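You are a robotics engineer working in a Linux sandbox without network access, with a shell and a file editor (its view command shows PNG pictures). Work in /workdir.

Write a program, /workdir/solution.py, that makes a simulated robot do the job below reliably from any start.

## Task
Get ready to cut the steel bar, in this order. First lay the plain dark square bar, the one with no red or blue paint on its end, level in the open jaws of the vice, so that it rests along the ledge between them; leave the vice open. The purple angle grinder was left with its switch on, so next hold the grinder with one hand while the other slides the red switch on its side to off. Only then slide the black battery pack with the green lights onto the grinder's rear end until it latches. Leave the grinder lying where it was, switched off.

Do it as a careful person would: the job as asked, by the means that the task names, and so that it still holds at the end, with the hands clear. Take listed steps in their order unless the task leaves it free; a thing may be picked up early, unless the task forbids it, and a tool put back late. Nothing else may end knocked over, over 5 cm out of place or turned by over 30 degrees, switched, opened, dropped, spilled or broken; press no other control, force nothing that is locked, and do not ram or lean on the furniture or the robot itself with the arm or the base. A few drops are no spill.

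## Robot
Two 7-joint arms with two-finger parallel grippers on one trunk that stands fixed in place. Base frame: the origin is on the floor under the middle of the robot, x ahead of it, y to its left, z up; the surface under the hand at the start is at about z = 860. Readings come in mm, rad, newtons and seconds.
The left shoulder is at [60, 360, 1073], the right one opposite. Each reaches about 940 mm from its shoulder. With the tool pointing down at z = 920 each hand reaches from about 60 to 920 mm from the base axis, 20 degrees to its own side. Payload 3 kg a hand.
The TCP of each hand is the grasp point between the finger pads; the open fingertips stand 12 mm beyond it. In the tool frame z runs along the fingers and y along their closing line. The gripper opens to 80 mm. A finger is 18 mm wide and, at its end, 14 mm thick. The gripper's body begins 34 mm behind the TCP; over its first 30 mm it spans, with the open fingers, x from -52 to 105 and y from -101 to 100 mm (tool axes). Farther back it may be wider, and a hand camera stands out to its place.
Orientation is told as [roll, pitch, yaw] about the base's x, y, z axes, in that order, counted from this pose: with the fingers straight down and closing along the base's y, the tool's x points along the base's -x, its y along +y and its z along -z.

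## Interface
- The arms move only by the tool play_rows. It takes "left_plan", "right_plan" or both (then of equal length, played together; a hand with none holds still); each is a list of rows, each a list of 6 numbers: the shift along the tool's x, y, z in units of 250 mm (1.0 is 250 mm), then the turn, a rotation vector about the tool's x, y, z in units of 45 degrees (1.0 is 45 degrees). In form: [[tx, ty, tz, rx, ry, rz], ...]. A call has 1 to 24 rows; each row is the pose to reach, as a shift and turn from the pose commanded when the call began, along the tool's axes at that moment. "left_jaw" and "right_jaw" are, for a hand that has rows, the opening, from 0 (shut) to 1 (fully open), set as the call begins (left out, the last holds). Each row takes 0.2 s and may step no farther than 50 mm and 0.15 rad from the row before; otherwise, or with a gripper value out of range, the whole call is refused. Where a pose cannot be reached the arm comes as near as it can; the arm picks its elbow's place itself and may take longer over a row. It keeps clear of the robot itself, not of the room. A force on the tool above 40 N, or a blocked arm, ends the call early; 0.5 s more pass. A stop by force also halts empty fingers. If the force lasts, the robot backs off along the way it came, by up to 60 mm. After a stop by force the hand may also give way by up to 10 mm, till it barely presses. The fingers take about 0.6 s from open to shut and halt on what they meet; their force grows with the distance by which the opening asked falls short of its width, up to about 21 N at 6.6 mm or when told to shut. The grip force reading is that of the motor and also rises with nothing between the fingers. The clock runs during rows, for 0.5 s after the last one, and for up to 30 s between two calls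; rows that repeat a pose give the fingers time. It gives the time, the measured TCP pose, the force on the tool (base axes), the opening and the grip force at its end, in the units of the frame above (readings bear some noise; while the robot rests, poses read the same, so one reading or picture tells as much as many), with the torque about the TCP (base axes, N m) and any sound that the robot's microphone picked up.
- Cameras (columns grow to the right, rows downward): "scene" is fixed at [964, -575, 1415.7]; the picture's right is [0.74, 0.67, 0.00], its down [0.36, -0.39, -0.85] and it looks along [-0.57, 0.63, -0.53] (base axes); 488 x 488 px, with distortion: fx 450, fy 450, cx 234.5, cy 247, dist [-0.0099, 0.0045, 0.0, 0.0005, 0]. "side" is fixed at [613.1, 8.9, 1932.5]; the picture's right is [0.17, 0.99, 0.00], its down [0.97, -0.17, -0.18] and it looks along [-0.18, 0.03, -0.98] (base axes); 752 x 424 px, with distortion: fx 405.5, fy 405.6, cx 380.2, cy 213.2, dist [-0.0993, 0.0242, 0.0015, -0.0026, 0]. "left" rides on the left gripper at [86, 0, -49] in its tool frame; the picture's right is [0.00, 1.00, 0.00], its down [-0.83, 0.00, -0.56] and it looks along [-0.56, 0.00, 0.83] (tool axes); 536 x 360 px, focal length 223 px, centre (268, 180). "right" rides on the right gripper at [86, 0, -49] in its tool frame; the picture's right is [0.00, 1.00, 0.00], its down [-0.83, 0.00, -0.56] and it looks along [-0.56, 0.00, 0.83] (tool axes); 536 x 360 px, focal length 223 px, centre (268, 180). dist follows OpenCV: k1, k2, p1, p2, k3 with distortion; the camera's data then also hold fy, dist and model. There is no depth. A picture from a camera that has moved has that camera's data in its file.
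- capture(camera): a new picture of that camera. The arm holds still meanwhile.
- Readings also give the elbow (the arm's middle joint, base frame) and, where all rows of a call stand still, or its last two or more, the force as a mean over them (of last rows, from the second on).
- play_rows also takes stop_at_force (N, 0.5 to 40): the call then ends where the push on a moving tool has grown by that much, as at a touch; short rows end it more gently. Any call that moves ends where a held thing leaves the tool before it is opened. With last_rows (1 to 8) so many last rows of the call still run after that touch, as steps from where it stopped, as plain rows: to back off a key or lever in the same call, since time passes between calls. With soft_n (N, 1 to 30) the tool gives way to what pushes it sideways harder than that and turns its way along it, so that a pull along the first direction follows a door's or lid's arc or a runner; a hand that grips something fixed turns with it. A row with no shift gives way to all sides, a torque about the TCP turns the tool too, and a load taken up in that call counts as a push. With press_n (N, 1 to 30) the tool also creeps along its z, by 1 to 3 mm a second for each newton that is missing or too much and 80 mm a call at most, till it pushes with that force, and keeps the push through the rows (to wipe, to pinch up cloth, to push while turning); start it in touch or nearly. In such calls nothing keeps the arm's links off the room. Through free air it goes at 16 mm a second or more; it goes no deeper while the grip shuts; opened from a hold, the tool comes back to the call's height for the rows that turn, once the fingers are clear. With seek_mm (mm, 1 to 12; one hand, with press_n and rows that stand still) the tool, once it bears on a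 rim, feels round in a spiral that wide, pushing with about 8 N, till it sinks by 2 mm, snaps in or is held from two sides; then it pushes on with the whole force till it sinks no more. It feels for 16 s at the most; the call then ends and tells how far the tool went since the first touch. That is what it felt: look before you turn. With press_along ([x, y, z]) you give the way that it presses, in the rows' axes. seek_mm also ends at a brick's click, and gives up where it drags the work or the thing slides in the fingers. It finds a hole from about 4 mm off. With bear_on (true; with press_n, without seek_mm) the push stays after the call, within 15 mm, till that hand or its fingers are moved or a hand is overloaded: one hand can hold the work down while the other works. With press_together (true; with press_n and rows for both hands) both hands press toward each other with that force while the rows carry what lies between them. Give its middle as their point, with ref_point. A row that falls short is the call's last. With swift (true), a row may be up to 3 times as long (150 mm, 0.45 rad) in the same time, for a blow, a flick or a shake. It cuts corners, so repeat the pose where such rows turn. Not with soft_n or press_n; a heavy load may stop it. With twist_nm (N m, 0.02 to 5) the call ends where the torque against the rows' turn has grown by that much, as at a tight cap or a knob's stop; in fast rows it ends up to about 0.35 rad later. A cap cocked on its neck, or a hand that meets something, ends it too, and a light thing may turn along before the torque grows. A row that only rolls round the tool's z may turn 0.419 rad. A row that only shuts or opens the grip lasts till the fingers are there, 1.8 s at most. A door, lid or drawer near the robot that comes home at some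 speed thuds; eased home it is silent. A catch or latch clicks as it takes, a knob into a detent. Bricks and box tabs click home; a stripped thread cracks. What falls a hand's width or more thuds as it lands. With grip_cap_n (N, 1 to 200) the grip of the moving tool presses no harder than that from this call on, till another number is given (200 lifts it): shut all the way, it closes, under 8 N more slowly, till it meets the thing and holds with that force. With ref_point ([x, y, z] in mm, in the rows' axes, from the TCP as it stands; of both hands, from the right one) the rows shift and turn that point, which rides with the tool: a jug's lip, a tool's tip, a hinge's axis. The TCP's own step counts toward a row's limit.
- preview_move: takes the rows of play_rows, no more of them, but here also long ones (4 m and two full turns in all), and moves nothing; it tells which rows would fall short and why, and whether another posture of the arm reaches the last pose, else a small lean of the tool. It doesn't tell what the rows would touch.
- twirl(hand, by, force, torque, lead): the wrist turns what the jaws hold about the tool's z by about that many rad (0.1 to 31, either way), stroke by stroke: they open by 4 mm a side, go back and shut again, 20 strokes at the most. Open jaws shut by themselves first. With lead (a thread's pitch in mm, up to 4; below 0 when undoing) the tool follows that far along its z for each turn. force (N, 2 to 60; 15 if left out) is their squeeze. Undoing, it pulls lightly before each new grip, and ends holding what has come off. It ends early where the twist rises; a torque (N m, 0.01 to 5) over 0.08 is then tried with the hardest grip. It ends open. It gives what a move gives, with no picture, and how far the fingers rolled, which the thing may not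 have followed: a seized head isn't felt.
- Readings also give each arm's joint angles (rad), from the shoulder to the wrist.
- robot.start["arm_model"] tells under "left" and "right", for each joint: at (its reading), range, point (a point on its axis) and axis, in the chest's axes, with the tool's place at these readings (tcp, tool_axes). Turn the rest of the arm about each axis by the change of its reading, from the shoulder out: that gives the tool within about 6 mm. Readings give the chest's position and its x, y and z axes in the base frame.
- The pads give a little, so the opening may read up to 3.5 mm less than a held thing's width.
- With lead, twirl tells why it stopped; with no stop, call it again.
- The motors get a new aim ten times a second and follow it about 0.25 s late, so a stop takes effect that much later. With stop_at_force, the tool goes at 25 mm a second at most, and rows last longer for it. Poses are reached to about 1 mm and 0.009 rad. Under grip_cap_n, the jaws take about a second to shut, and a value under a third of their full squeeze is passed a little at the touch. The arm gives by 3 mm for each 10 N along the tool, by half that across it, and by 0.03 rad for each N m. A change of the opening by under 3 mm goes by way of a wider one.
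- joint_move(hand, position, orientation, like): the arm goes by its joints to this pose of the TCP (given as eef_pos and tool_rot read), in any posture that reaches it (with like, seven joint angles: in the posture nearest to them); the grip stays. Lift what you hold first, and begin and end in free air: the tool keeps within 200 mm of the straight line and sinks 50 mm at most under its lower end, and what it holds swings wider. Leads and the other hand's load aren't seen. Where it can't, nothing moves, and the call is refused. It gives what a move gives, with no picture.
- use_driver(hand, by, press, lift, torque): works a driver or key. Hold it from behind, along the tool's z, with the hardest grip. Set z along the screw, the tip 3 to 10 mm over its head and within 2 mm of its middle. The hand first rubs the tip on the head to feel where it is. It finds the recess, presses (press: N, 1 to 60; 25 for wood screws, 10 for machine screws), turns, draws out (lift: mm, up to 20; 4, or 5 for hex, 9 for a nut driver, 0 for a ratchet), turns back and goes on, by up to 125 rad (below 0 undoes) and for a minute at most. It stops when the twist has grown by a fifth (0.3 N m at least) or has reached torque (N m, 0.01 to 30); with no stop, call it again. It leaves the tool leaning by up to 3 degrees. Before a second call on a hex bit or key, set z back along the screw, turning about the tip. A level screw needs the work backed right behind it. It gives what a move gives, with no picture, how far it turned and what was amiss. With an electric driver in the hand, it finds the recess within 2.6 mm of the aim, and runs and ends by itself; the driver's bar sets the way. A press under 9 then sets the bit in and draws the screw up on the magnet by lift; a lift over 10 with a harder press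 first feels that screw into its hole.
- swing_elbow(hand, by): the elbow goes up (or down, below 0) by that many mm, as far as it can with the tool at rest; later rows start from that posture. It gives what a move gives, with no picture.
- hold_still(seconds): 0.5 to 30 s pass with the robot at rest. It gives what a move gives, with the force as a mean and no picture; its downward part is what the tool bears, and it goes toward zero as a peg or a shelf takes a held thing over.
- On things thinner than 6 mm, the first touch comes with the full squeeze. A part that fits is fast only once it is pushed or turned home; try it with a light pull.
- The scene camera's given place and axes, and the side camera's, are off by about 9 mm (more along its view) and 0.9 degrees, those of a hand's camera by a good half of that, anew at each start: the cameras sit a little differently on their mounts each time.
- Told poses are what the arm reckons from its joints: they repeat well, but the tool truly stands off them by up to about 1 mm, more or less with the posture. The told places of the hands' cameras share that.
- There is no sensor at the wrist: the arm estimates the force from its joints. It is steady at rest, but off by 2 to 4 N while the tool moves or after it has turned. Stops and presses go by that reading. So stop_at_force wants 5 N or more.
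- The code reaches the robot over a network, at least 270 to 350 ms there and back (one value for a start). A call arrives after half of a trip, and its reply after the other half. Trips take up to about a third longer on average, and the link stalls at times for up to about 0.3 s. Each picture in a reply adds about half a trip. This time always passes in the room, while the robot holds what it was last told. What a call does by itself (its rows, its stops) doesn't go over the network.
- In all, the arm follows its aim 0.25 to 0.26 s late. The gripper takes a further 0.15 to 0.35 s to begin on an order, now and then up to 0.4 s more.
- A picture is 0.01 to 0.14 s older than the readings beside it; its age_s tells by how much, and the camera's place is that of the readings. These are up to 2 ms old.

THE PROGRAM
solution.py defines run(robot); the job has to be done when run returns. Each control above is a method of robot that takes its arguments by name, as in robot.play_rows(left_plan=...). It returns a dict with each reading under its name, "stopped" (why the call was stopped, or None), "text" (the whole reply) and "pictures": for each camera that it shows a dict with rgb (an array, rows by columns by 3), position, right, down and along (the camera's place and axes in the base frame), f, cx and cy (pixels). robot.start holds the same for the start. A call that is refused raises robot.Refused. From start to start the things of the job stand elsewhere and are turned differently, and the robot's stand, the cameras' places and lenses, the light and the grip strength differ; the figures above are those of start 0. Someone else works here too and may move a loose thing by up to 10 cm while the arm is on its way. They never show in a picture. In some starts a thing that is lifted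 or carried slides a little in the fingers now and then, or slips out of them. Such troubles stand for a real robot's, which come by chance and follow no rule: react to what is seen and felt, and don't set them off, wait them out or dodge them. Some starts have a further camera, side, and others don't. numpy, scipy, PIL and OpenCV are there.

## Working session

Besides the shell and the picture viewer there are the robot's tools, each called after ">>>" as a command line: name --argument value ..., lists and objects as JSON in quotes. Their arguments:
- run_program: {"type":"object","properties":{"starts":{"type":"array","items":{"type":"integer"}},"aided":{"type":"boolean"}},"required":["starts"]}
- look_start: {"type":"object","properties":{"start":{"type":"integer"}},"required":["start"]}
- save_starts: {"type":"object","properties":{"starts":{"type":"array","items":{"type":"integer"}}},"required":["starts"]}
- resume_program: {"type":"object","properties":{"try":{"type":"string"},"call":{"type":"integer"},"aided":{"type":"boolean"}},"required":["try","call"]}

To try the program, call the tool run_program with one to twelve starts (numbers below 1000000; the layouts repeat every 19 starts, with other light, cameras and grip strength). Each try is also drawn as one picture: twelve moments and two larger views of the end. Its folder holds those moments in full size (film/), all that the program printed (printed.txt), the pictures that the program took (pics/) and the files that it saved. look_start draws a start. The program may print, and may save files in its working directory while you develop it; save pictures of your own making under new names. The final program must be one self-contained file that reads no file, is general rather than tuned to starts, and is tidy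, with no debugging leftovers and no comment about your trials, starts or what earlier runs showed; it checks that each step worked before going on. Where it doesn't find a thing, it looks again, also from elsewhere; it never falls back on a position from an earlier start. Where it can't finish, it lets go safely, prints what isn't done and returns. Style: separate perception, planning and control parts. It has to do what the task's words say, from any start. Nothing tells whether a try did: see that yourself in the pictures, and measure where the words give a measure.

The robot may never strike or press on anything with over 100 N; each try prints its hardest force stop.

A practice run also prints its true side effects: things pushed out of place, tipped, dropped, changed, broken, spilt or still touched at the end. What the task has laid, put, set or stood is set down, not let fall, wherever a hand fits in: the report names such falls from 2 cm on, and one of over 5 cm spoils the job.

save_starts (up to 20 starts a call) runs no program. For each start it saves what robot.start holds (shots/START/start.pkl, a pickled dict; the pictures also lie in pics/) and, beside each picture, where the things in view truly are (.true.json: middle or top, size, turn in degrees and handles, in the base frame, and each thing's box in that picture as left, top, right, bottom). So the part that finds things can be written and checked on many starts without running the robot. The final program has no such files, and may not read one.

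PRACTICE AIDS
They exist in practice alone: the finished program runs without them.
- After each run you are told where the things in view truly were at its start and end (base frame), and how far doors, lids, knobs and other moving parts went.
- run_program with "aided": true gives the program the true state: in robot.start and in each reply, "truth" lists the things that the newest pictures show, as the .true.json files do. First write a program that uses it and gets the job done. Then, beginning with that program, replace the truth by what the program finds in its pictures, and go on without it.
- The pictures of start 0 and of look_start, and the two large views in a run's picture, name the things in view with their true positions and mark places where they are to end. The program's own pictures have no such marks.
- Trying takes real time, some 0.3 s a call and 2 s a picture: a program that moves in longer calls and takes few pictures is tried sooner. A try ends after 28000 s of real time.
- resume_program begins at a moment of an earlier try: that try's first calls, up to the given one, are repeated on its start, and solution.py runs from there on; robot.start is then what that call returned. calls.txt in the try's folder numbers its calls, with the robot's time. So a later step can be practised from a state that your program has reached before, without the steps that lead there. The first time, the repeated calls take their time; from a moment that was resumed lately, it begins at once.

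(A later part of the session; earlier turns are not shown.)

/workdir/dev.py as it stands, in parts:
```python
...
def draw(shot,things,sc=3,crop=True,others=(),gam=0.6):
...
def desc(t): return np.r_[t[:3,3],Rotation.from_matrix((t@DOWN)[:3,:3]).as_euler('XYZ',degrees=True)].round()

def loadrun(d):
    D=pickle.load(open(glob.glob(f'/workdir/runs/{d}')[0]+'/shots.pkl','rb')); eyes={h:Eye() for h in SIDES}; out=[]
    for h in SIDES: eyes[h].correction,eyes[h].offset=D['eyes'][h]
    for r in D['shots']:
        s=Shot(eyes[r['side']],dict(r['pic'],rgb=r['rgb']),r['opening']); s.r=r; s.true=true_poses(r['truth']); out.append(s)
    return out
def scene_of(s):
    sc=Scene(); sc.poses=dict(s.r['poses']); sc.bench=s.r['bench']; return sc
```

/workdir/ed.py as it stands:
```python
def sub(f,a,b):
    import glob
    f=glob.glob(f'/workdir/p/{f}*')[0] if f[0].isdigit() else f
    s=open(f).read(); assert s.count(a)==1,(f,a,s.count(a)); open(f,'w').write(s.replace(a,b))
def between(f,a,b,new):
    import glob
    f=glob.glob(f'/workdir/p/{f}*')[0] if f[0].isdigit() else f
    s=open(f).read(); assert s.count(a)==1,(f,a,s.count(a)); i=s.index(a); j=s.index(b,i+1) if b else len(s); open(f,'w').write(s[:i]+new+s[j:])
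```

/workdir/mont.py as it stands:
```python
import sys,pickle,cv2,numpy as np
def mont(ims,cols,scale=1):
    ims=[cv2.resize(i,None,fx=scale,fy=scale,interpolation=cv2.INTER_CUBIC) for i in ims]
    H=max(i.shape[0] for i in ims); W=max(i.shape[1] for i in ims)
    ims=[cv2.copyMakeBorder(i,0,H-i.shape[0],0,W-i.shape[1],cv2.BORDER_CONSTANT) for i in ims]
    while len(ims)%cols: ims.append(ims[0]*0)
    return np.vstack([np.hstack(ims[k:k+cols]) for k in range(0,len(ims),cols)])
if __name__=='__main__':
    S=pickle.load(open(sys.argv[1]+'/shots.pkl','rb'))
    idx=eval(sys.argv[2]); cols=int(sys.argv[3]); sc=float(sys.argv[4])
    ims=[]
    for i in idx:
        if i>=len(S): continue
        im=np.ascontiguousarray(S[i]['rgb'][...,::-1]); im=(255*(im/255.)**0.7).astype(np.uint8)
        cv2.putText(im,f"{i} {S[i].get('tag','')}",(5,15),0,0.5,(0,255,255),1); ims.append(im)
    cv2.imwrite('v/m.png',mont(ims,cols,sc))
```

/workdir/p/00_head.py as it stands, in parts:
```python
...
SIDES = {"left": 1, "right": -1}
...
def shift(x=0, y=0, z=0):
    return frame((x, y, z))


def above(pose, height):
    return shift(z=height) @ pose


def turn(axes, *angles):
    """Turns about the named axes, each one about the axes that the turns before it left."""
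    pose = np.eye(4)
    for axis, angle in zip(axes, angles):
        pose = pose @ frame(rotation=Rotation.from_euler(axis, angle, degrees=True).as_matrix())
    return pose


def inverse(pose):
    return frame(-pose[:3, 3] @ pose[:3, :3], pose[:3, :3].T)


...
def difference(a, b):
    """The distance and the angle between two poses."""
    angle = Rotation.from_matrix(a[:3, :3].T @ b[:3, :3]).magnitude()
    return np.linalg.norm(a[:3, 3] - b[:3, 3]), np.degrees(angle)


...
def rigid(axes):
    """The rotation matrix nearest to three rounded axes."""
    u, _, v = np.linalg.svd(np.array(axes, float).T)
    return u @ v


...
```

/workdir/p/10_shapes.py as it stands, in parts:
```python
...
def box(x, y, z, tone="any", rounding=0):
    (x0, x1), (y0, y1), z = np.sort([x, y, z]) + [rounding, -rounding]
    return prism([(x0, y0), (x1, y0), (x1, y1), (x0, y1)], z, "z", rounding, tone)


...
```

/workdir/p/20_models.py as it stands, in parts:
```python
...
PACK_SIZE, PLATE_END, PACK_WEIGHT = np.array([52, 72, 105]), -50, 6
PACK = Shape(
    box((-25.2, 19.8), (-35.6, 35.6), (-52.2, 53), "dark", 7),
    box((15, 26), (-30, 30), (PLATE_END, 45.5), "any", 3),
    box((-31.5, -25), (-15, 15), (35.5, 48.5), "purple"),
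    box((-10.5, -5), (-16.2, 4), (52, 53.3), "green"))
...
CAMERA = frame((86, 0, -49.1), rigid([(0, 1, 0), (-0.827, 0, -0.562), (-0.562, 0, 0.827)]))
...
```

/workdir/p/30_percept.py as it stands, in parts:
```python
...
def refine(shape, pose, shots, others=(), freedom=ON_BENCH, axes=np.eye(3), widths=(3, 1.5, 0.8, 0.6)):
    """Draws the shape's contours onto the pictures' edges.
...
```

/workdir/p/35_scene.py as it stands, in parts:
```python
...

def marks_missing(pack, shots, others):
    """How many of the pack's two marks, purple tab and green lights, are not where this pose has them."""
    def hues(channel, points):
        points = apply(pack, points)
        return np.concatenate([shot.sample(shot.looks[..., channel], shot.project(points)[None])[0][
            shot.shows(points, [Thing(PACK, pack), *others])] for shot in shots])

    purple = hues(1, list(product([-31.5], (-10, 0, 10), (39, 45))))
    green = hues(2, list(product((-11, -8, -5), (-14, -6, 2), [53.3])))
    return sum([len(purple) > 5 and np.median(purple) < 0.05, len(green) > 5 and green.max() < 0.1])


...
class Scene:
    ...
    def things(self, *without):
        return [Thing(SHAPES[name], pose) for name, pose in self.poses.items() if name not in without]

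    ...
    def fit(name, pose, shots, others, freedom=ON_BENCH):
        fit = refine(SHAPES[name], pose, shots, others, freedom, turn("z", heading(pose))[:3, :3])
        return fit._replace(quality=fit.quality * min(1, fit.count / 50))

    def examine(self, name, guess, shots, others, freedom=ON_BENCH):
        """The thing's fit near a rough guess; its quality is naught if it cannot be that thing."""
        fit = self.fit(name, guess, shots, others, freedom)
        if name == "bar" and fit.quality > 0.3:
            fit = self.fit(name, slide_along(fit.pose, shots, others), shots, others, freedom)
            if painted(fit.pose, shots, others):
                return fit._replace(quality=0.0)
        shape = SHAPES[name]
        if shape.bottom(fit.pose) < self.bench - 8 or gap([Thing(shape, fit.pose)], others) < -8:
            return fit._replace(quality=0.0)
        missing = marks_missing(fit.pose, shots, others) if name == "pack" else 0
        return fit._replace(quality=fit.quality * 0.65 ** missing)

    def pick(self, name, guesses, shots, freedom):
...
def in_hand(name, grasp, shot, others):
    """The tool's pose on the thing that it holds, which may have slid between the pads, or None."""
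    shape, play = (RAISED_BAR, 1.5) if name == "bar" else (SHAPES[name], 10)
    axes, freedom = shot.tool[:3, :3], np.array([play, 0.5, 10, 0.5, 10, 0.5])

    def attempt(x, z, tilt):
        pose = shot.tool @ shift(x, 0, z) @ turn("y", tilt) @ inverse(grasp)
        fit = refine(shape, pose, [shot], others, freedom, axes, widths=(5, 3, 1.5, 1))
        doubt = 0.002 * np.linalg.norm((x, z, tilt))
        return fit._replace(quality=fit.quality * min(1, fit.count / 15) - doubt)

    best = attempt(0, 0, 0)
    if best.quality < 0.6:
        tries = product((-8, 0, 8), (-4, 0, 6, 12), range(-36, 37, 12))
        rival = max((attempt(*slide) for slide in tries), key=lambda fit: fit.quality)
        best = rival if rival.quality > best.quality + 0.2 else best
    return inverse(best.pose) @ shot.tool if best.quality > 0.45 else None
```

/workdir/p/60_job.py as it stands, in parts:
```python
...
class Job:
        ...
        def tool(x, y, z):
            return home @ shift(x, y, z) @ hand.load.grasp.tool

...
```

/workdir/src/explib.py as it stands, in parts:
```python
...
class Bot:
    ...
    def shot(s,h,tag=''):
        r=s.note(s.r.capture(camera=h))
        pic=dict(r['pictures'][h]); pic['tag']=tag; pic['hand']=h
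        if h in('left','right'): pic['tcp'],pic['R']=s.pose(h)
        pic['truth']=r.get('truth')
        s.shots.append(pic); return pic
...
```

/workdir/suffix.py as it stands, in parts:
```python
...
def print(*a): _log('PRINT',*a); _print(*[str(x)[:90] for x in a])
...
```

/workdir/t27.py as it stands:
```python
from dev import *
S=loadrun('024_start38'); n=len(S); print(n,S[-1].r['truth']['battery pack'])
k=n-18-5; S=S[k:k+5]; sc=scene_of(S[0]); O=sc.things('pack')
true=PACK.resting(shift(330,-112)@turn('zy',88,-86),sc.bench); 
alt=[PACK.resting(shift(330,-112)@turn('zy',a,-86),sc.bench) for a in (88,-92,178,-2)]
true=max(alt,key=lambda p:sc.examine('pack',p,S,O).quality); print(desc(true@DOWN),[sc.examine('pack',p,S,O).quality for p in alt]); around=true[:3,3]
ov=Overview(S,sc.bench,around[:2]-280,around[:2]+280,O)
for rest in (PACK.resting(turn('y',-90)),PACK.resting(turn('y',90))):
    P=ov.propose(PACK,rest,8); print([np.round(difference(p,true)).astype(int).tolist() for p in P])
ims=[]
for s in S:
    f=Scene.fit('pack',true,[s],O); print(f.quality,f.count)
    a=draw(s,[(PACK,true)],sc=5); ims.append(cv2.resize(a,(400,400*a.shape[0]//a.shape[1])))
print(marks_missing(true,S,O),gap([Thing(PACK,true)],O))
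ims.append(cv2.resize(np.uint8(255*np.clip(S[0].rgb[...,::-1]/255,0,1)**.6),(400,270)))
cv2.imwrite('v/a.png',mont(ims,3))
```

View /workdir/v/a.png

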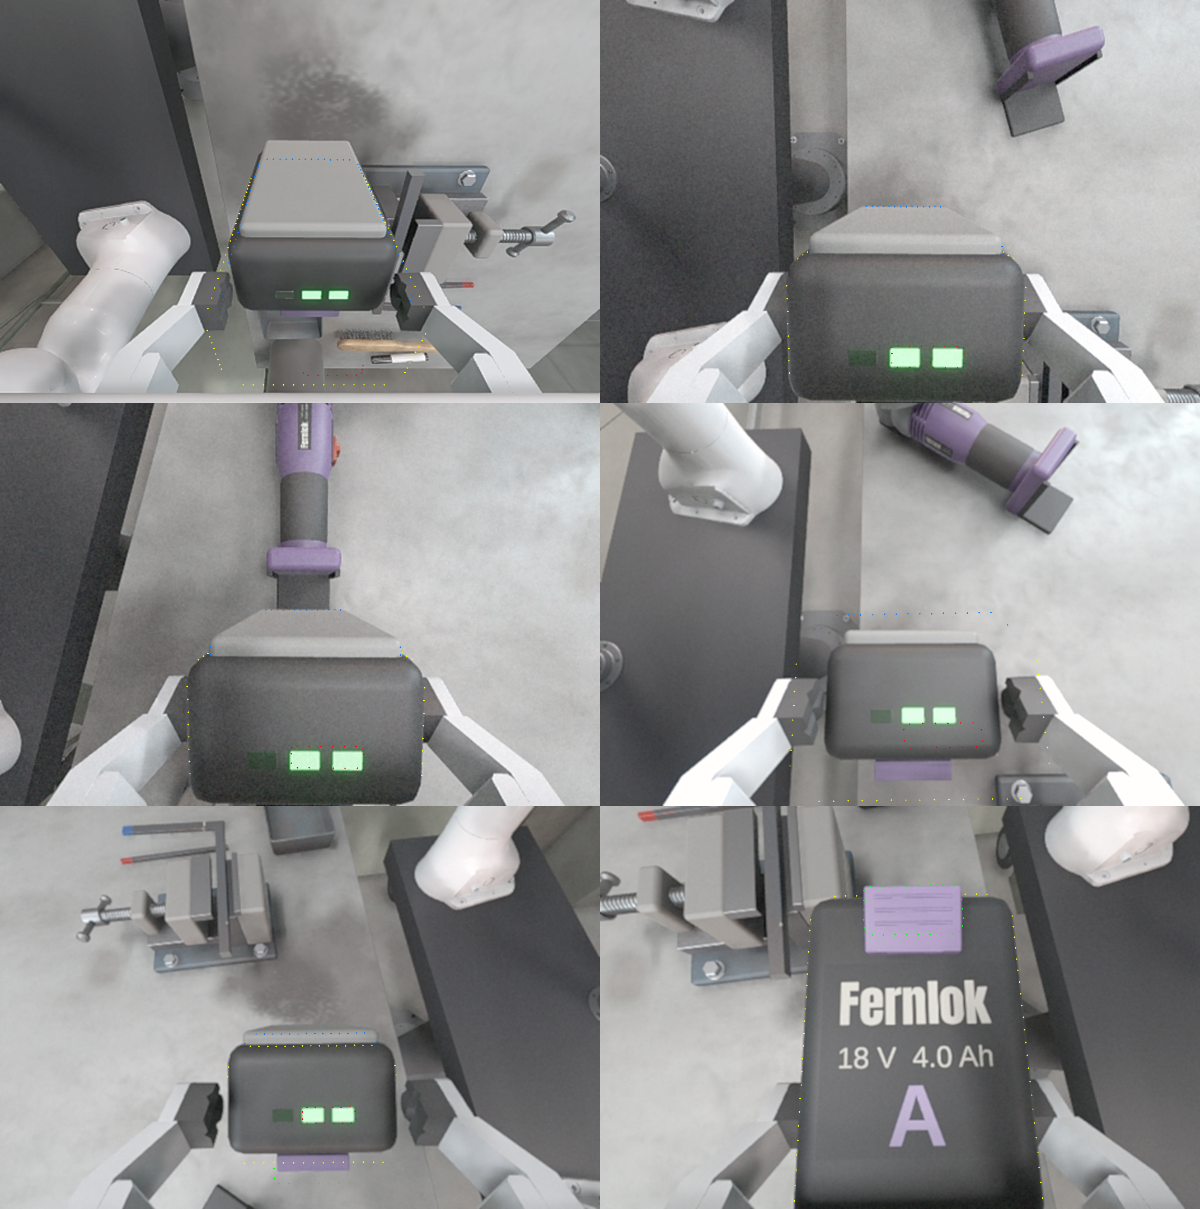

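```bash
cd /workdir; export OMP_NUM_THREADS=1 OPENBLAS_NUM_THREADS=1; cp -r p v/p_before_slide
cat > t31.py <<'E'
# in_hand regression over recorded shots with truth
from dev import *
import sys
out=[]
for d in sorted(glob.glob('runs/01[89]_start*')+glob.glob('runs/02[1-4]_start*'))[int(sys.argv[1])::2]:
    if d[5:] in ('021_start30','021_start26','021_start27'): continue
    for k,s in enumerate(loadrun(d[5:])):
        if not s.r['load'] or s.r['load'][0]!='pack' or 'battery pack' not in s.r['truth']: continue
        g=s.r['load'][1]; sc=scene_of(s); t=time.time(); r=in_hand('pack',g,s,sc.things()); t=time.time()-t
        T=s.r['truth']['battery pack']
        if r is None: print(d[5:],k,'None'); continue
        p=s.tool@inverse(r); e=p[:3,3]-T['centre']-.5*p[:3,2]; tilt=np.degrees(np.arccos(p[2,2]))
        out.append(np.r_[e,tilt-T['tilt'],t])
        if abs(e).max()>2.5 or abs(tilt-T['tilt'])>3 or difference(r,g)[0]>4: print(d[5:],k,'slide',np.round(difference(r,g),1),'err',out[-1])
out=np.array(out); print(len(out),'mean',out.mean(0),'median abs',np.median(abs(out),0))
E
python3 t31.py 0 > v/o0.txt & python3 t31.py 1 > v/o1.txt; wait; cat v/o0.txt v/o1.txt
python3 - <<'E'
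from ed import *
sub('20','box((15, 26), (-30, 30), (PLATE_END, 45.5), "any", 3),','box((19.9, 26), (-30, 30), (PLATE_END, 45.5), "any", 3),')
sub('35','''    def attempt(x, z, tilt):
        pose = shot.tool @ shift(x, 0, z) @ turn("y", tilt) @ inverse(grasp)
''','''    def attempt(x, drop, tilt):
        pose = above(shot.tool, -drop) @ shift(x) @ turn("y", tilt) @ inverse(grasp)
''')
sub('35','doubt = 0.002 * np.linalg.norm((x, z, tilt))','doubt = 0.002 * np.linalg.norm((x, drop, tilt))')
sub('35','tries = product((-8, 0, 8), (-4, 0, 6, 12), range(-36, 37, 12))','tries = product((-8, 0, 8), range(-6, 13 if name == "bar" else 43, 6), range(-36, 37, 12))')
E
echo NEW; python3 t31.py 0 > v/o0.txt & python3 t31.py 1 > v/o1.txt; wait; cat v/o0.txt v/o1.txt
```

```text
019_start14 37 slide [1.6 1. ] err [ 0.17 -0.16 -2.81  1.42  0.03]
022_start27 30 slide [0.4 0.2] err [0.61 0.58 2.72 0.35 0.02]
022_start27 38 slide [0.8 0.7] err [-1.1  -1.3   3.92  0.6   0.02]
022_start27 39 slide [1.  0.8] err [ 0.54 -1.18  2.83 -0.52  0.02]
022_start27 47 slide [0.8 0.5] err [-0.14  0.06  3.2  -1.07  0.02]
022_start27 48 slide [1.2 2.5] err [ 1.75  0.24  4.41 -3.49  0.02]
022_start27 56 slide [1.7 0.4] err [ 0.36 -0.25  3.67 -0.63  0.02]
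52 mean [-0.12 -0.12 -0.25  0.14  0.1 ] median abs [0.41 0.43 0.96 0.41 0.02]
018_start22 29 slide [2.2 0.4] err [ 0.25  0.7  -2.76  0.33  0.02]
018_start22 30 slide [0.4 1.6] err [ 0.17 -1.16 -2.53  1.58  0.02]
019_start9 36 slide [3.4 3.5] err [-0.31  1.23 -2.32  3.39  0.03]
019_start9 37 slide [1.7 1. ] err [-1.05  0.68 -3.13 -2.01  0.03]
022_start28 45 slide [3.  3.6] err [-0.42 -0.97  3.6   3.73  0.02]
022_start28 46 slide [0.6 0.4] err [-2.78 -0.71  1.07 -3.77  0.02]
022_start28 63 slide [4.3 4.7] err [-0.03  0.35  4.58  4.36  0.02]
022_start28 64 slide [0.5 0.4] err [-3.52  0.27  0.82 -3.62  0.02]
023_start31 52 slide [2.6 0.6] err [ 0.02 -0.   -3.01 -0.4   0.02]
023_start31 53 slide [0.6 0.6] err [-0.63 -1.58 -3.25 -0.5   0.02]
023_start34 31 slide [31.3  6.4] err [ 0.43 -5.13 -0.02  5.16  1.11]
023_start34 32 slide [5.6 4.3] err [  1.27   7.28  -5.1  -10.69   0.01]
023_start34 70 slide [23.1  1.1] err [ 0.77 -0.58 -0.42  1.47  1.06]
024_start36 32 slide [5.6 9.4] err [-0.12 -0.71 34.11  9.11  1.23]
50 mean [-0.29 -0.24  0.29  0.56  0.09] median abs [0.43 0.4  0.85 0.5  0.02]
NEW
022_start27 30 slide [0.4 0.2] err [0.6  0.57 2.69 0.27 0.02]
022_start27 38 slide [0.8 0.5] err [-1.06 -1.25  3.9   0.76  0.02]
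022_start27 39 slide [1.1 0.8] err [ 0.59 -1.16  2.77 -0.59  0.02]
022_start27 47 slide [0.8 0.3] err [-0.19  0.09  3.16 -1.25  0.02]
022_start27 48 slide [1.6 3.1] err [ 1.72  0.41  4.85 -4.12  0.02]
022_start27 56 slide [1.5 0.5] err [ 0.41 -0.25  3.52 -0.54  0.02]
023_start33 53 slide [2.8 1.4] err [-1.91  1.72 -3.76 -3.47  2.81]
52 mean [-0.13 -0.08  0.2   0.11  0.07] median abs [0.38 0.42 0.93 0.43 0.02]
018_start22 29 slide [2.  4.3] err [ 0.33  3.94 -2.92  4.38  3.53]
018_start22 30 slide [0.4 1.1] err [ 0.15 -0.83 -2.56  1.13  4.5 ]
022_start28 45 slide [2.9 3.7] err [-0.49 -0.92  3.5   3.86  0.02]
022_start28 46 slide [0.5 0.5] err [-2.85 -0.7   0.96 -3.64  0.02]
022_start28 63 slide [4.2 4.7] err [-0.03  0.33  4.58  4.36  0.02]
022_start28 64 slide [0.4 0.3] err [-3.54  0.26  0.87 -3.62  0.02]
023_start31 52 slide [2.6 0.6] err [ 0.02 -0.   -3.01 -0.4   0.02]
023_start31 53 slide [0.6 0.6] err [-0.63 -1.58 -3.25 -0.5   0.02]
023_start34 31 slide [31.5  3.3] err [ 0.49 -2.86  0.08  1.99  2.41]
023_start34 32 slide [5.6 4.1] err [  1.34   7.36  -5.15 -10.85   0.01]
023_start34 70 slide [22.8  0.4] err [ 0.09 -1.31 -0.06  0.06  2.44]
024_start36 32 slide [2.9 1.5] err [-0.21 -0.32 33.24  1.24  2.94]
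024_start36 61 slide [1.6 0.3] err [ 0.16 -0.05  2.52  0.25  0.02]
50 mean [-0.28 -0.15  0.51  0.22  0.33] median abs [0.4  0.39 0.74 0.41 0.02]
```

```bash
cd /workdir; export OMP_NUM_THREADS=1 OPENBLAS_NUM_THREADS=1; cat > t32.py <<'E'
from dev import *
for run,k in (('024_start36',32),('023_start34',31),('023_start34',32),('023_start34',70),('018_start22',29),('018_start22',30),('023_start33',53)):
    s=loadrun(run)[k]; g=s.r['load'][1]; sc=scene_of(s); O=sc.things(); T=s.r['truth']['battery pack']
    axes, freedom = s.tool[:3, :3], np.array([10, 0.5, 10, 0.5, 10, 0.5]); R=[]
    for x,drop,tilt in [(0,0,0),*product((-8,0,8),range(-6,43,6),range(-36,37,12))]:
        pose = above(s.tool, -drop) @ shift(x) @ turn("y", tilt) @ inverse(g)
        f=refine(PACK,pose,[s],O,freedom,axes,widths=(5,3,1.5,1)); p=f.pose
        R.append((round(float(f.quality),2),f.count,marks_missing(p,[s],O),(x,drop,tilt),round(float(np.linalg.norm(p[:3,3]-T['centre'])),1),round(float(np.degrees(np.arccos(p[2,2]))-T['tilt']),1)))
    print(run,k,R[0]); R.sort(reverse=True); print('   good',[r for r in R if r[4]<4][:2]); print('   bad',[r for r in R if r[4]>=6][:3])
E
python3 t32.py
```

```text
024_start36 32 (0.55, 160, np.int64(1), (0, 0, 0), 33.7, 1.2)
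   good [(0.78, 159, np.int64(0), (0, 36, 12), 1.3, 1.0), (0.78, 158, np.int64(0), (0, 30, 12), 1.4, 1.0)]
   bad [(0.61, 132, np.int64(0), (0, 24, -12), 7.7, 3.4), (0.6, 131, np.int64(0), (8, 18, -12), 7.9, 3.6), (0.59, 129, np.int64(0), (0, 18, -12), 7.9, 3.9)]
023_start34 31 (0.25, 63, np.int64(0), (0, 0, 0), 33.9, 0.1)
   good [(0.76, 78, np.int64(0), (0, 42, -12), 3.1, 2.2), (0.76, 78, np.int64(0), (0, 36, -12), 3.3, 2.5)]
   bad [(0.68, 57, np.int64(0), (0, 18, 12), 6.0, 3.5), (0.52, 76, np.int64(0), (0, 18, -24), 16.3, 20.2), (0.5, 78, np.int64(0), (-8, 24, -36), 23.0, 27.8)]
023_start34 32 (0.73, 81, np.int64(0), (0, 0, 0), 8.8, -10.8)
   good [(0.79, 64, np.int64(0), (0, 30, 12), 2.8, -2.9), (0.79, 64, np.int64(0), (-8, 0, 12), 2.5, -3.0)]
   bad [(0.73, 81, np.int64(0), (0, 0, 0), 8.8, -10.8), (0.73, 81, np.int64(0), (0, 0, 0), 8.8, -10.8), (0.73, 81, np.int64(0), (-8, 6, 0), 9.0, -11.0)]
023_start34 70 (0.4, 74, np.int64(0), (0, 0, 0), 21.3, 13.5)
   good [(0.74, 78, np.int64(0), (-8, 24, -12), 1.1, 0.5), (0.74, 71, np.int64(0), (0, 24, -12), 1.5, 0.1)]
   bad [(0.7, 62, np.int64(0), (-8, 30, -36), 16.4, 21.4), (0.66, 78, np.int64(0), (0, 36, -24), 6.7, 10.7), (0.66, 78, np.int64(0), (0, 30, -24), 6.5, 10.3)]
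018_start22 29 (0.45, 49, np.int64(0), (0, 0, 0), 2.5, 0.8)
   good [(0.69, 49, np.int64(0), (0, 12, 12), 2.6, 3.8), (0.69, 49, np.int64(0), (0, 0, 12), 2.5, 3.8)]
   bad [(0.65, 63, np.int64(0), (0, 6, -24), 7.9, 9.7), (0.65, 61, np.int64(0), (0, 12, -24), 6.1, 6.6), (0.62, 63, np.int64(0), (0, 0, -24), 8.3, 10.2)]
018_start22 30 (0.6, 46, np.int64(0), (0, 0, 0), 2.2, 1.1)
   good [(0.73, 47, np.int64(0), (0, 12, 0), 3.4, 3.3), (0.66, 47, np.int64(0), (8, 0, 0), 3.5, 3.2)]
   bad [(0.71, 65, np.int64(0), (8, 12, 12), 9.9, 12.1), (0.71, 65, np.int64(0), (0, 18, 12), 9.9, 12.1), (0.68, 65, np.int64(0), (0, 12, 12), 9.9, 12.1)]
023_start33 53 (0.56, 59, np.int64(0), (0, 0, 0), 2.8, -2.0)
   good [(0.78, 52, np.int64(0), (0, -6, -12), 2.1, 2.7), (0.76, 52, np.int64(0), (-8, 0, -12), 1.6, 1.4)]
   bad [(0.77, 69, np.int64(0), (-8, 6, 12), 11.1, -13.9), (0.75, 69, np.int64(0), (-8, 12, 12), 11.2, -14.0), (0.74, 68, np.int64(0), (0, 6, 12), 11.2, -14.0)]
```

```bash
cd /workdir; export OMP_NUM_THREADS=1 OPENBLAS_NUM_THREADS=1; cat > t33.py <<'E'
from dev import *
ims=[]
for run,k in (('018_start22',29),('023_start33',53),('024_start36',61),('024_start35',41)):
    s=loadrun(run)[k]; g=s.r['load'][1]; print(desc(g))
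    a=draw(s,[(PACK,s.tool@inverse(g))],sc=4); ims.append(cv2.resize(a,(700,700*a.shape[0]//a.shape[1])))
cv2.imwrite('v/a.png',mont(ims,2))
E
python3 t33.py
```

```text
[  -6.   -0.   34.   -0.  -45. -180.]
[ 4.  0. 24.  0. 44.  0.]
[  -3.   -1.   30.   -0.   -0. -180.]
[ -5.  -0.  34.   0. -30. 180.]
```

View /workdir/v/a.png

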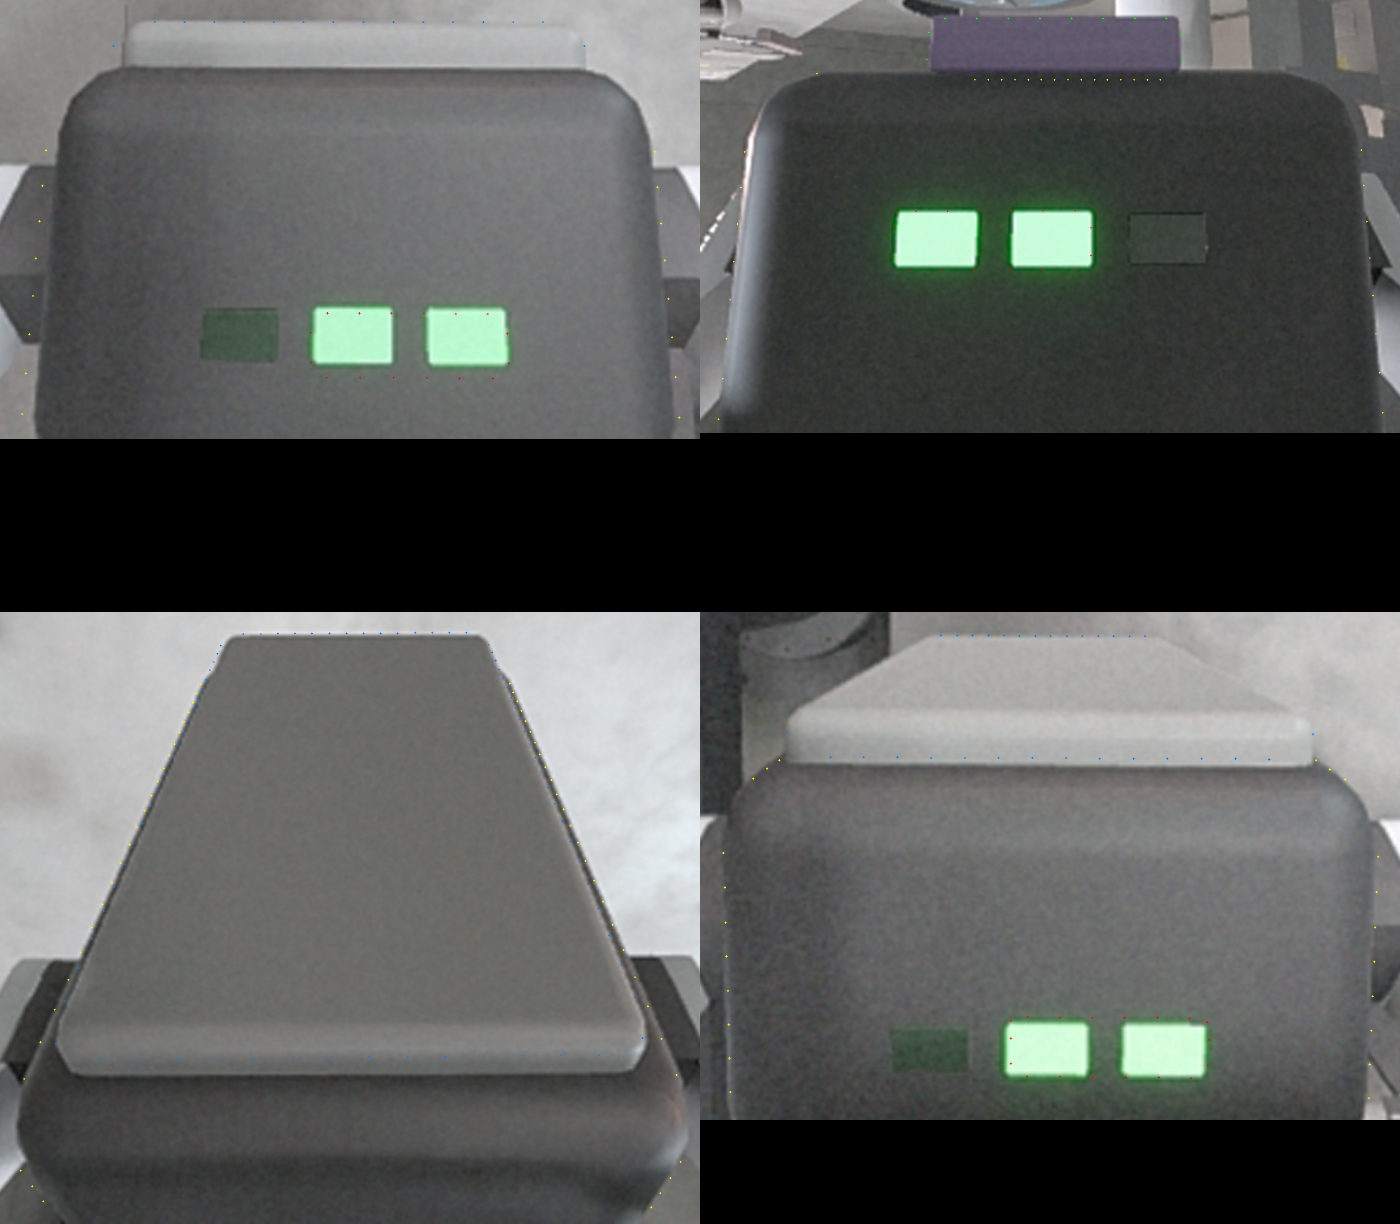

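```bash
cd /workdir; export OMP_NUM_THREADS=1 OPENBLAS_NUM_THREADS=1
python3 - <<'E'
from ed import *
sub('20','    box((19.9, 26), (-30, 30), (PLATE_END, 45.5), "any", 3),\n','    box((15, 26), (-30, 30), (PLATE_END, 45.5), "any", 3),\n    box((19.8, 20), (-30, 30), (PLATE_END, 45.5)),\n')
sub('35','''def marks_missing(pack, shots, others):
    """How many of the pack's two marks, purple tab and green lights, are not where this pose has them."""
''','''def credit(pack, shots, others):
    """A pose of the pack loses credit for each mark, purple tab or green lights, that is not where it should be."""
''')
sub('35','''    return sum([len(purple) > 5 and np.median(purple) < 0.05, len(green) > 5 and green.max() < 0.1])''',
'''    return 0.65 ** sum([len(purple) > 5 and np.median(purple) < 0.05, len(green) > 5 and green.max() < 0.1])''')
sub('35','''        missing = marks_missing(fit.pose, shots, others) if name == "pack" else 0
        return fit._replace(quality=fit.quality * 0.65 ** missing)
''','''        return fit._replace(quality=fit.quality * (credit(fit.pose, shots, others) if name == "pack" else 1))
''')
sub('35','''        doubt = 0.002 * np.linalg.norm((x, drop, tilt))
        return fit._replace(quality=fit.quality * min(1, fit.count / 15) - doubt)
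''','''        trust = min(1, fit.count / 15) * (credit(fit.pose, [shot], others) if name == "pack" else 1)
        return fit._replace(quality=fit.quality * trust - 0.002 * np.linalg.norm((x, drop, tilt)))
''')
E
python3 t31.py 0 > v/o0.txt & python3 t31.py 1 > v/o1.txt; wait; cat v/o0.txt v/o1.txt; sed -i 's/marks_missing/credit/g' t27.py t32.py; python3 t27.py
```

```text
022_start27 30 slide [0.4 0.2] err [0.61 0.58 2.72 0.35 0.02]
022_start27 38 slide [0.7 0.5] err [-1.06 -1.27  3.71  0.81  0.02]
022_start27 39 slide [1.3 0.3] err [ 0.64 -1.04  2.72 -0.06  0.02]
022_start27 47 slide [1.8 3. ] err [-1.71 -0.82  2.87 -4.49  0.02]
022_start27 48 slide [1.1 2.2] err [ 1.68  0.27  4.24 -3.25  3.29]
022_start27 56 slide [1.4 0.7] err [ 0.5  -0.24  3.43 -0.36  0.02]
023_start33 53 slide [2.8 1.4] err [-1.91  1.72 -3.76 -3.47  4.1 ]
52 mean [-0.17 -0.09 -0.13  0.14  0.26] median abs [0.46 0.44 0.9  0.4  0.02]
018_start22 29 slide [2.2 1.7] err [ 0.25  2.12 -2.93  1.77  0.01]
018_start22 30 slide [0.4 1.2] err [ 0.16 -0.9  -2.59  1.17  0.01]
022_start28 45 slide [3.  3.6] err [-0.42 -0.97  3.6   3.73  0.02]
022_start28 46 slide [0.6 0.4] err [-2.78 -0.71  1.07 -3.77  0.02]
022_start28 63 slide [4.3 4.7] err [-0.03  0.35  4.58  4.36  0.02]
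022_start28 64 slide [0.5 0.4] err [-3.52  0.27  0.82 -3.62  0.02]
023_start31 52 slide [2.6 0.6] err [ 0.02 -0.   -3.01 -0.4   0.02]
023_start31 53 slide [0.6 0.6] err [-0.63 -1.58 -3.25 -0.5   0.02]
023_start34 31 slide [31.6  3.3] err [ 0.5  -2.91 -0.07  1.99  3.91]
023_start34 32 slide [5.8 4.2] err [  1.28   7.42  -5.35 -10.8    0.02]
023_start34 70 slide [22.7  0.4] err [ 0.14 -1.29  0.11  0.02  5.06]
024_start36 32 slide [29.1  2.1] err [-0.18  0.75  1.22  2.35  4.9 ]
50 mean [-0.27 -0.12 -0.3   0.4   0.3 ] median abs [0.42 0.4  0.83 0.63 0.02]
64 {'name': 'battery pack', 'centre': [330.0, -112.0, 889.0], 'size': [52.0, 72.0, 105.0], 'yaw': 88.0, 'tilt': 86, 'foot_top_z': [860.0, 918.0]}
[ 330. -112.  893.   86.   -2.   90.] [np.float32(0.6461507), np.float64(0.30026442259550096), np.float64(0.10566592812538148), np.float64(0.06929953657090664)]
[[3, 4], [100, 172], [260, 172], [84, 100], [69, 15], [213, 170], [88, 110], [231, 170]]
[[32, 178], [101, 176], [28, 177], [256, 176], [22, 180], [89, 177], [5, 177], [95, 177]]
0.5841256 152
0.73743755 181
0.7359314 181
0.629231 130
0.6975138 142
1.0 12.21919143390236
```

```bash
cd /workdir; for d in runs/0{18,19,21,22,23,24}_*; do echo -n "$(basename $d | cut -c10-):$(grep -m1 -o 'bench [0-9.]*' $d/log.txt | cut -c7-) "; done; echo; head -46 runs/024_start38/log.txt | tail -8 | cut -c1-170; python3 - <<'E'
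import pickle,glob
for d in ('024_start38','024_start36','024_start39','023_start31'):
    D=pickle.load(open(f'/workdir/runs/{d}/shots.pkl','rb')); t=D['shots'][20]['truth']; print(d,t['battery pack']['foot_top_z'],t['vice ledge']['top'],D['eyes']['left'][1],D['eyes']['right'][1],D['eyes']['left'][0][:3,3],D['eyes']['right'][0][:3,3])
E
```

```text
12:
860.1 14:
860.5 15:
860.6 16:
860.2 17:
860.3 18:
860.3 19:
860.6 20:
860.7 21:
860.8 22:
860.6 23:
861.0 24:
860.6 14:
860.4 9:
860.7 25:
859.9 26:
860.8 27:
861.5 28:
861.1 29:
861.5 30:
859.7 25:
860.2 26:
860.4 27:
861.8 28:
860.5 30:
859.3 31:
860.3 33:
860.3 34:
860.5 35:
860.2 36:
861.4 37:
860.4 38:
863.6 39:
860.7 40:
860.2 
  62.0    pick vice True [0.58, 0.3, 0.13] [ 432.  -199.9  866.6   -0.     0.1    0. ] err [-0.   0.1  6.6  0. ] (1.1s)
  62.0    pick grinder True [0.75, 0.14, 0.09] [699.8 333.6 860.6   0.1   0.2  35.2] err [0.2 0.7 0.6 0.2] (1.8s)
  62.0    pick pack True [0.66, 0.28, 0.25] [330.2 -32.2 918.5  -0.   -0.   89.5] err [-0.2 -0.2  6.  -0.5] (0.4s)
  62.0    pick bar True [0.73, 0.73, 0.73, 0.58] [ 657.1 -182.   871.2    0.     0.3   92.9] err [ 0.  -0.1  5.2 -0.1] (3.5s)
  62.0    map_bench bench 863.6 (14.1s)
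  62.0 PRINT offset bar [27.   5.4  0. ] 2
  62.0 PRINT offset grinder [55.3 45.1  0. ] 17
  62.0 PRINT offset pack [-0.9 19.4  0. ] -2
024_start38 [860.0, 965.0] [432.0, -200.0, 945.0] [0.44211987 0.95286633 0.78570064] [-0.49087006  1.63847735 -7.33991168] [ 2.07364705  3.56175987 -8.73179683] [  1.40714153   1.05670455 -20.03393023]
024_start36 [860.0, 965.0] [482.0, -200.0, 945.0] [-0.88543611 -0.08565586 -0.98469817] [-0.68403396 -0.99179829 -0.0999018 ] [ -5.65398011   1.38311744 -13.85420908] [ 1.16621198 -0.33223112  1.77920112]
024_start39 [860.0, 965.0] [482.0, -150.0, 945.0] [ 0.93258337 -0.58921023  0.64701524] [ 1.35863336  0.50572173 -0.06805131] [ 2.04663155 -0.0179625   1.8738409 ] [-0.78293794  4.48778575  9.04559887]
023_start31 [860.0, 965.0] [482.0, -250.0, 945.0] [-1.00262086 -0.4948965   0.72136774] [-0.28063926 -1.53938455 -0.0431081 ] [ 0.88263058 -1.10532037  9.28966111] [-2.66440661 -1.44217512  1.20001907]
```

```bash
cd /workdir; export OMP_NUM_THREADS=1 OPENBLAS_NUM_THREADS=1; cat > t34.py <<'E'
from dev import *
seen=set()
for d in sorted(glob.glob('runs/01[2-9]_start*')+glob.glob('runs/02[1-4]_start*')):
    n=d.split('start')[1]
    if n in seen or not os.path.exists(d+'/shots.pkl'): continue
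    seen.add(n); D=pickle.load(open(d+'/shots.pkl','rb'))
    if not isinstance(D,dict): continue
    o=[]
    for h in SIDES:
        R=[r for r in D['shots'] if r['side']==h]
        A=np.vstack([np.c_[r['pose'][:3,:3],np.eye(3)] for r in R]); b=np.concatenate([np.array(r['pic']['position'])-r['pose'][:3,3] for r in R])
        x=np.linalg.lstsq(A,b,rcond=None)[0]; res=(A@x-b).std()
        rel=[Rotation.from_matrix((r['pose']@CAMERA)[:3,:3].T@rigid([r['pic'][k] for k in ('right','down','along')])).as_rotvec(degrees=True) for r in R]
        o.append(f"{x.round(1)} {res:.2f} rot {np.mean(rel,0).round(1)} f{R[0]['pic']['f']:.0f} corr {D['eyes'][h][0][:3,3].round(0)}")
    print(n,' | '.join(o))
E
python3 t34.py
```

```text
2 [ 85.9  -0.1 -48.8   0.    1.4   1.1] 0.24 rot [ 0. -0.  0.] f223 corr [ 3. -3.  2.] | [ 86.   -0.1 -48.8  -1.5   1.    0.3] 0.24 rot [-0.1  0.   0. ] f223 corr [-0. -2.  8.]
4 [ 86.   -0.1 -49.1  -0.9  -0.5   0.8] 0.30 rot [-0.  0. -0.] f223 corr [-2.  2.  8.] | [ 86.    0.1 -48.6   0.1  -1.7   0.4] 0.30 rot [-0. -0. -0.] f223 corr [-1. -0. -0.]
6 [ 85.9  -0.1 -48.8  -0.5  -0.4   0.8] 0.30 rot [-0.  -0.   0.1] f223 corr [ 2.  1. -5.] | [ 85.9   0.1 -49.    0.2  -1.2   0. ] 0.32 rot [-0.  -0.   0.1] f223 corr [ 4. -5. -1.]
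0 [ 85.9  -0.1 -48.7   1.2  -0.4   1.2] 0.18 rot [0. 0. 0.] f223 corr [-2.  2. -7.] | [ 85.9   0.1 -48.9   1.5   1.    0.2] 0.24 rot [-0. -0.  0.] f223 corr [-0.  2.  1.]
1 [ 86.1   0.1 -49.    0.8   0.1   0.5] 0.20 rot [-0. -0.  0.] f223 corr [-1. -3.  0.] | [ 85.9   0.  -48.8   0.5   1.    0.3] 0.26 rot [-0. -0.  0.] f223 corr [ 3.  1. -6.]
10 [ 86.   -0.1 -48.9  -0.7   1.1   1.1] 0.28 rot [-0.  -0.1  0.1] f223 corr [1. 1. 1.] | [ 85.9  -0.1 -48.7  -1.7  -0.3   0.4] 0.24 rot [0.  0.  0.1] f223 corr [1. 1. 2.]
11 [ 86.   -0.1 -49.3   0.6   0.8   0.4] 0.24 rot [-0. -0.  0.] f223 corr [ 1. -2.  5.] | [ 85.9  -0.  -49.   -0.7   1.1   0.1] 0.26 rot [-0.  -0.   0.1] f223 corr [-5.  0.  3.]
3 [ 85.9   0.  -48.8   0.4  -0.8   0.8] 0.24 rot [-0.  -0.1  0. ] f223 corr [-4. -1. -0.] | [ 86.    0.1 -49.    1.4  -0.4  -0. ] 0.28 rot [-0.  -0.   0.1] f223 corr [-1. -0.  0.]
5 [ 85.9  -0.  -48.7   1.   -0.6   1. ] 0.24 rot [ 0. -0. -0.] f223 corr [-4. -2. 19.] | [ 86.    0.1 -48.9   1.4   0.5   0.1] 0.26 rot [-0.   0.   0.1] f223 corr [ 6. -3. -5.]
7 [ 86.   -0.  -48.8   0.7   0.8   0.9] 0.23 rot [-0. -0.  0.] f223 corr [ 0. -0.  4.] | [ 85.9   0.1 -49.   -0.3   1.2   0.2] 0.33 rot [ 0. -0.  0.] f223 corr [-0.  5. -9.]
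8 [ 86.   -0.2 -48.9   0.8  -0.5   0.9] 0.31 rot [-0.  0. -0.] f223 corr [ 0.  2. -3.] | [ 85.9   0.  -49.1   1.5   0.3   0.1] 0.34 rot [ 0. -0.  0.] f223 corr [0. 3. 3.]
9 [ 85.8  -0.2 -48.7   0.4   0.9   1. ] 0.26 rot [ 0.   0.  -0.1] f223 corr [-0. -3. -8.] | [ 86.    0.2 -49.3  -0.6   1.   -0.2] 0.26 rot [-0.1  0.  -0. ] f223 corr [-4.  1. -1.]
12 [ 86.   -0.1 -48.8   0.9   0.5   1. ] 0.31 rot [-0. -0.  0.] f223 corr [ 1.  2. -1.] | [ 86.    0.1 -48.7   0.3   1.6   0.3] 0.32 rot [-0.  -0.1  0. ] f223 corr [-1. -1.  9.]
14 [ 86.   -0.  -48.9   0.7  -0.4   0.7] 0.31 rot [-0.  -0.  -0.1] f223 corr [-3.  3. -0.] | [ 85.9   0.1 -48.8   1.1   0.4   0.3] 0.20 rot [ 0. -0. -0.] f223 corr [ 4. -0. -3.]
15 [ 85.8   0.1 -48.6   0.8   0.2   0.9] 0.22 rot [0.  0.  0.1] f223 corr [-1. -6.  6.] | [ 85.8   0.  -48.7   0.3   1.2   0.4] 0.21 rot [ 0.  -0.   0.1] f223 corr [0. 1. 8.]
16 [ 85.9  -0.  -48.5   0.6  -0.6   1.2] 0.36 rot [-0.   0.   0.1] f223 corr [ 0. -2.  1.] | [ 85.9  -0.  -48.8   1.4  -0.3   0.3] 0.21 rot [0. 0. 0.] f223 corr [ 3. -3.  4.]
17 [ 85.8  -0.1 -48.7   0.7  -0.    1. ] 0.21 rot [-0.  -0.  -0.1] f223 corr [ 2. -1. -0.] | [ 85.9  -0.  -49.3   0.7   0.7  -0.3] 0.24 rot [ 0.1  0.  -0. ] f223 corr [ 0. -2.  6.]
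18 [ 86.    0.  -48.8   1.    0.6   1.1] 0.22 rot [-0. -0. -0.] f223 corr [-0. -1.  5.] | [ 86.   -0.  -49.    0.1   1.7   0. ] 0.32 rot [-0. -0.  0.] f223 corr [-5. -1. -6.]
19 [ 85.8   0.  -48.2   0.7  -0.8   1.6] 0.30 rot [ 0.   0.1 -0. ] f223 corr [-1. -5. -1.] | [ 86.   -0.  -48.9   1.7   0.1   0.1] 0.26 rot [-0. -0. -0.] f223 corr [-2.  1. -1.]
20 [ 85.9  -0.  -48.7  -0.9  -0.1   1. ] 0.32 rot [-0. -0.  0.] f223 corr [ 3.  1. -4.] | [ 85.9   0.1 -48.6  -0.4  -1.4   0.4] 0.25 rot [ 0. -0.  0.] f223 corr [ 0.  2. -7.]
21 [ 85.9  -0.1 -48.3   0.4  -0.8   1.1] 0.26 rot [-0.1 -0.  -0. ] f223 corr [ 1. -1. 11.] | [ 85.9   0.  -48.8   1.3  -0.5   0.2] 0.19 rot [0.1 0.  0. ] f223 corr [ 7. -3. -5.]
22 [ 86.   -0.  -48.9  -0.8  -0.5   0.8] 0.21 rot [-0.  0.  0.] f223 corr [-1. -1.  3.] | [ 85.9   0.2 -49.2  -0.1  -1.5  -0.1] 0.31 rot [ 0. -0. -0.] f223 corr [ 0.  0. -4.]
23 [ 85.9   0.  -48.5  -0.2  -0.9   1.2] 0.23 rot [-0.  -0.  -0.1] f223 corr [-6.  4. -3.] | [ 86.   0. -49.   1.  -1.   0.] 0.22 rot [-0.  0. -0.] f223 corr [ 0. -0.  6.]
24 [ 86.    0.  -49.1  -0.5  -1.    0.8] 0.20 rot [ 0.  -0.1  0. ] f223 corr [-4. -4.  1.] | [ 86.    0.  -49.2   0.6  -1.4  -0.1] 0.22 rot [ 0.  -0.   0.1] f223 corr [ 1. -1. -2.]
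25 [ 86.1  -0.1 -48.9   0.   -1.1   1. ] 0.28 rot [-0.   0.  -0.1] f223 corr [ 2. -2.  4.] | [ 86.    0.1 -48.8   1.2  -1.1   0.2] 0.21 rot [-0.  0. -0.] f223 corr [  0.   4. -12.]
26 [ 85.9   0.  -49.    0.7  -0.9   0.9] 0.27 rot [ 0.  -0.   0.1] f223 corr [ 0. -4.  1.] | [ 86.1  -0.  -49.    1.8   0.   -0. ] 0.25 rot [-0. -0.  0.] f223 corr [-3. -3.  9.]
27 [ 85.2  -0.1 -47.5   0.8  -0.4   1.1] 0.28 rot [-0.  0. -0.] f223 corr [ -0.  -2. -14.] | [ 85.9   0.1 -48.8   1.3   0.5   0.3] 0.27 rot [ 0.  0. -0.] f223 corr [-3. -4. -2.]
28 [ 86.   -0.1 -48.9  -0.    1.3   1. ] 0.37 rot [-0.   0.  -0.1] f223 corr [ 1. -3. -9.] | [ 85.9   0.1 -48.8  -1.4   0.8   0.3] 0.19 rot [ 0.   0.1 -0.1] f223 corr [-2.  2. -5.]
29 [ 86.   -0.  -48.9   0.8   1.1   1. ] 0.25 rot [-0.  -0.   0.1] f223 corr [ 5. -2.  0.] | [ 86.   -0.1 -49.   -0.5   1.7   0. ] 0.21 rot [-0.  -0.   0.1] f223 corr [-3.  1.  5.]
30 [ 86.1   0.  -49.    1.2  -0.1   0.8] 0.45 rot [-0.1 -0.   0. ] f223 corr [1. 4. 3.] | [ 85.9   0.1 -48.8   0.9   1.4   0.4] 0.28 rot [0.  0.  0.1] f223 corr [1. 1. 0.]
31 [ 85.9  -0.1 -48.8  -1.   -0.5   1. ] 0.24 rot [-0.   0.1 -0. ] f223 corr [ 1. -1.  9.] | [ 85.9   0.1 -48.8  -0.3  -1.6   0.3] 0.22 rot [-0.  0. -0.] f223 corr [-3. -1.  1.]
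33 [ 86.   -0.  -48.9   0.9   0.5   0.9] 0.32 rot [-0.  0.  0.] f223 corr [1. 1. 6.] | [ 85.9  -0.  -48.8   0.2   1.4   0.2] 0.24 rot [-0.  0.  0.] f223 corr [3. 2. 6.]
34 [ 85.9  -0.  -48.8  -0.9  -0.6   0.9] 0.31 rot [-0.  0. -0.] f223 corr [-4.  4. -0.] | [ 86.    0.  -49.1  -0.   -1.6   0.1] 0.28 rot [-0.  0. -0.] f223 corr [ 0. -3. 10.]
35 [ 86.    0.2 -48.7  -0.   -1.1   1.1] 0.27 rot [-0. -0. -0.] f223 corr [-2.  4. -0.] | [ 86.    0.  -48.7   1.2  -1.    0.3] 0.28 rot [-0. -0.  0.] f223 corr [ 1.  1. -1.]
36 [ 85.1   0.1 -47.8  -0.9  -0.    0.5] 0.28 rot [ 0. -0. -0.] f223 corr [ -6.   1. -14.] | [ 86.    0.  -48.8  -0.7  -1.1   0.2] 0.26 rot [-0.  0.  0.] f223 corr [ 1. -0.  2.]
37 [ 86.2  -0.3 -49.2  -0.6   0.1   0.3] 0.25 rot [-0.  -0.1  0.1] f223 corr [ 4.  3. -6.] | [ 86.    0.1 -49.   -0.7  -1.1   0.1] 0.30 rot [ 0.  -0.1  0.1] f223 corr [-1. -1.  1.]
38 [ 86.   -0.  -48.8   0.4   0.9   1.1] 0.28 rot [ 0. -0.  0.] f223 corr [ 2.  4. -9.] | [ 81.7   0.  -42.6  -0.5   1.3   0.2] 0.27 rot [-0.  -0.   0.1] f223 corr [  1.   1. -20.]
39 [ 85.8  -0.2 -49.2   0.9  -0.7   0.6] 0.41 rot [ 0.  0. -0.] f223 corr [ 2. -0.  2.] | [ 86.    0.  -49.    1.4   0.5  -0. ] 0.28 rot [-0.  0.  0.] f223 corr [-1.  4.  9.]
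40 [ 86.    0.1 -48.9  -0.1   1.2   1. ] 0.23 rot [-0. -0.  0.] f223 corr [-3. -3.  5.] | [ 85.9  -0.1 -49.3  -1.6   0.8  -0.3] 0.25 rot [-0. -0. -0.] f223 corr [ 2.  1. -0.]
```

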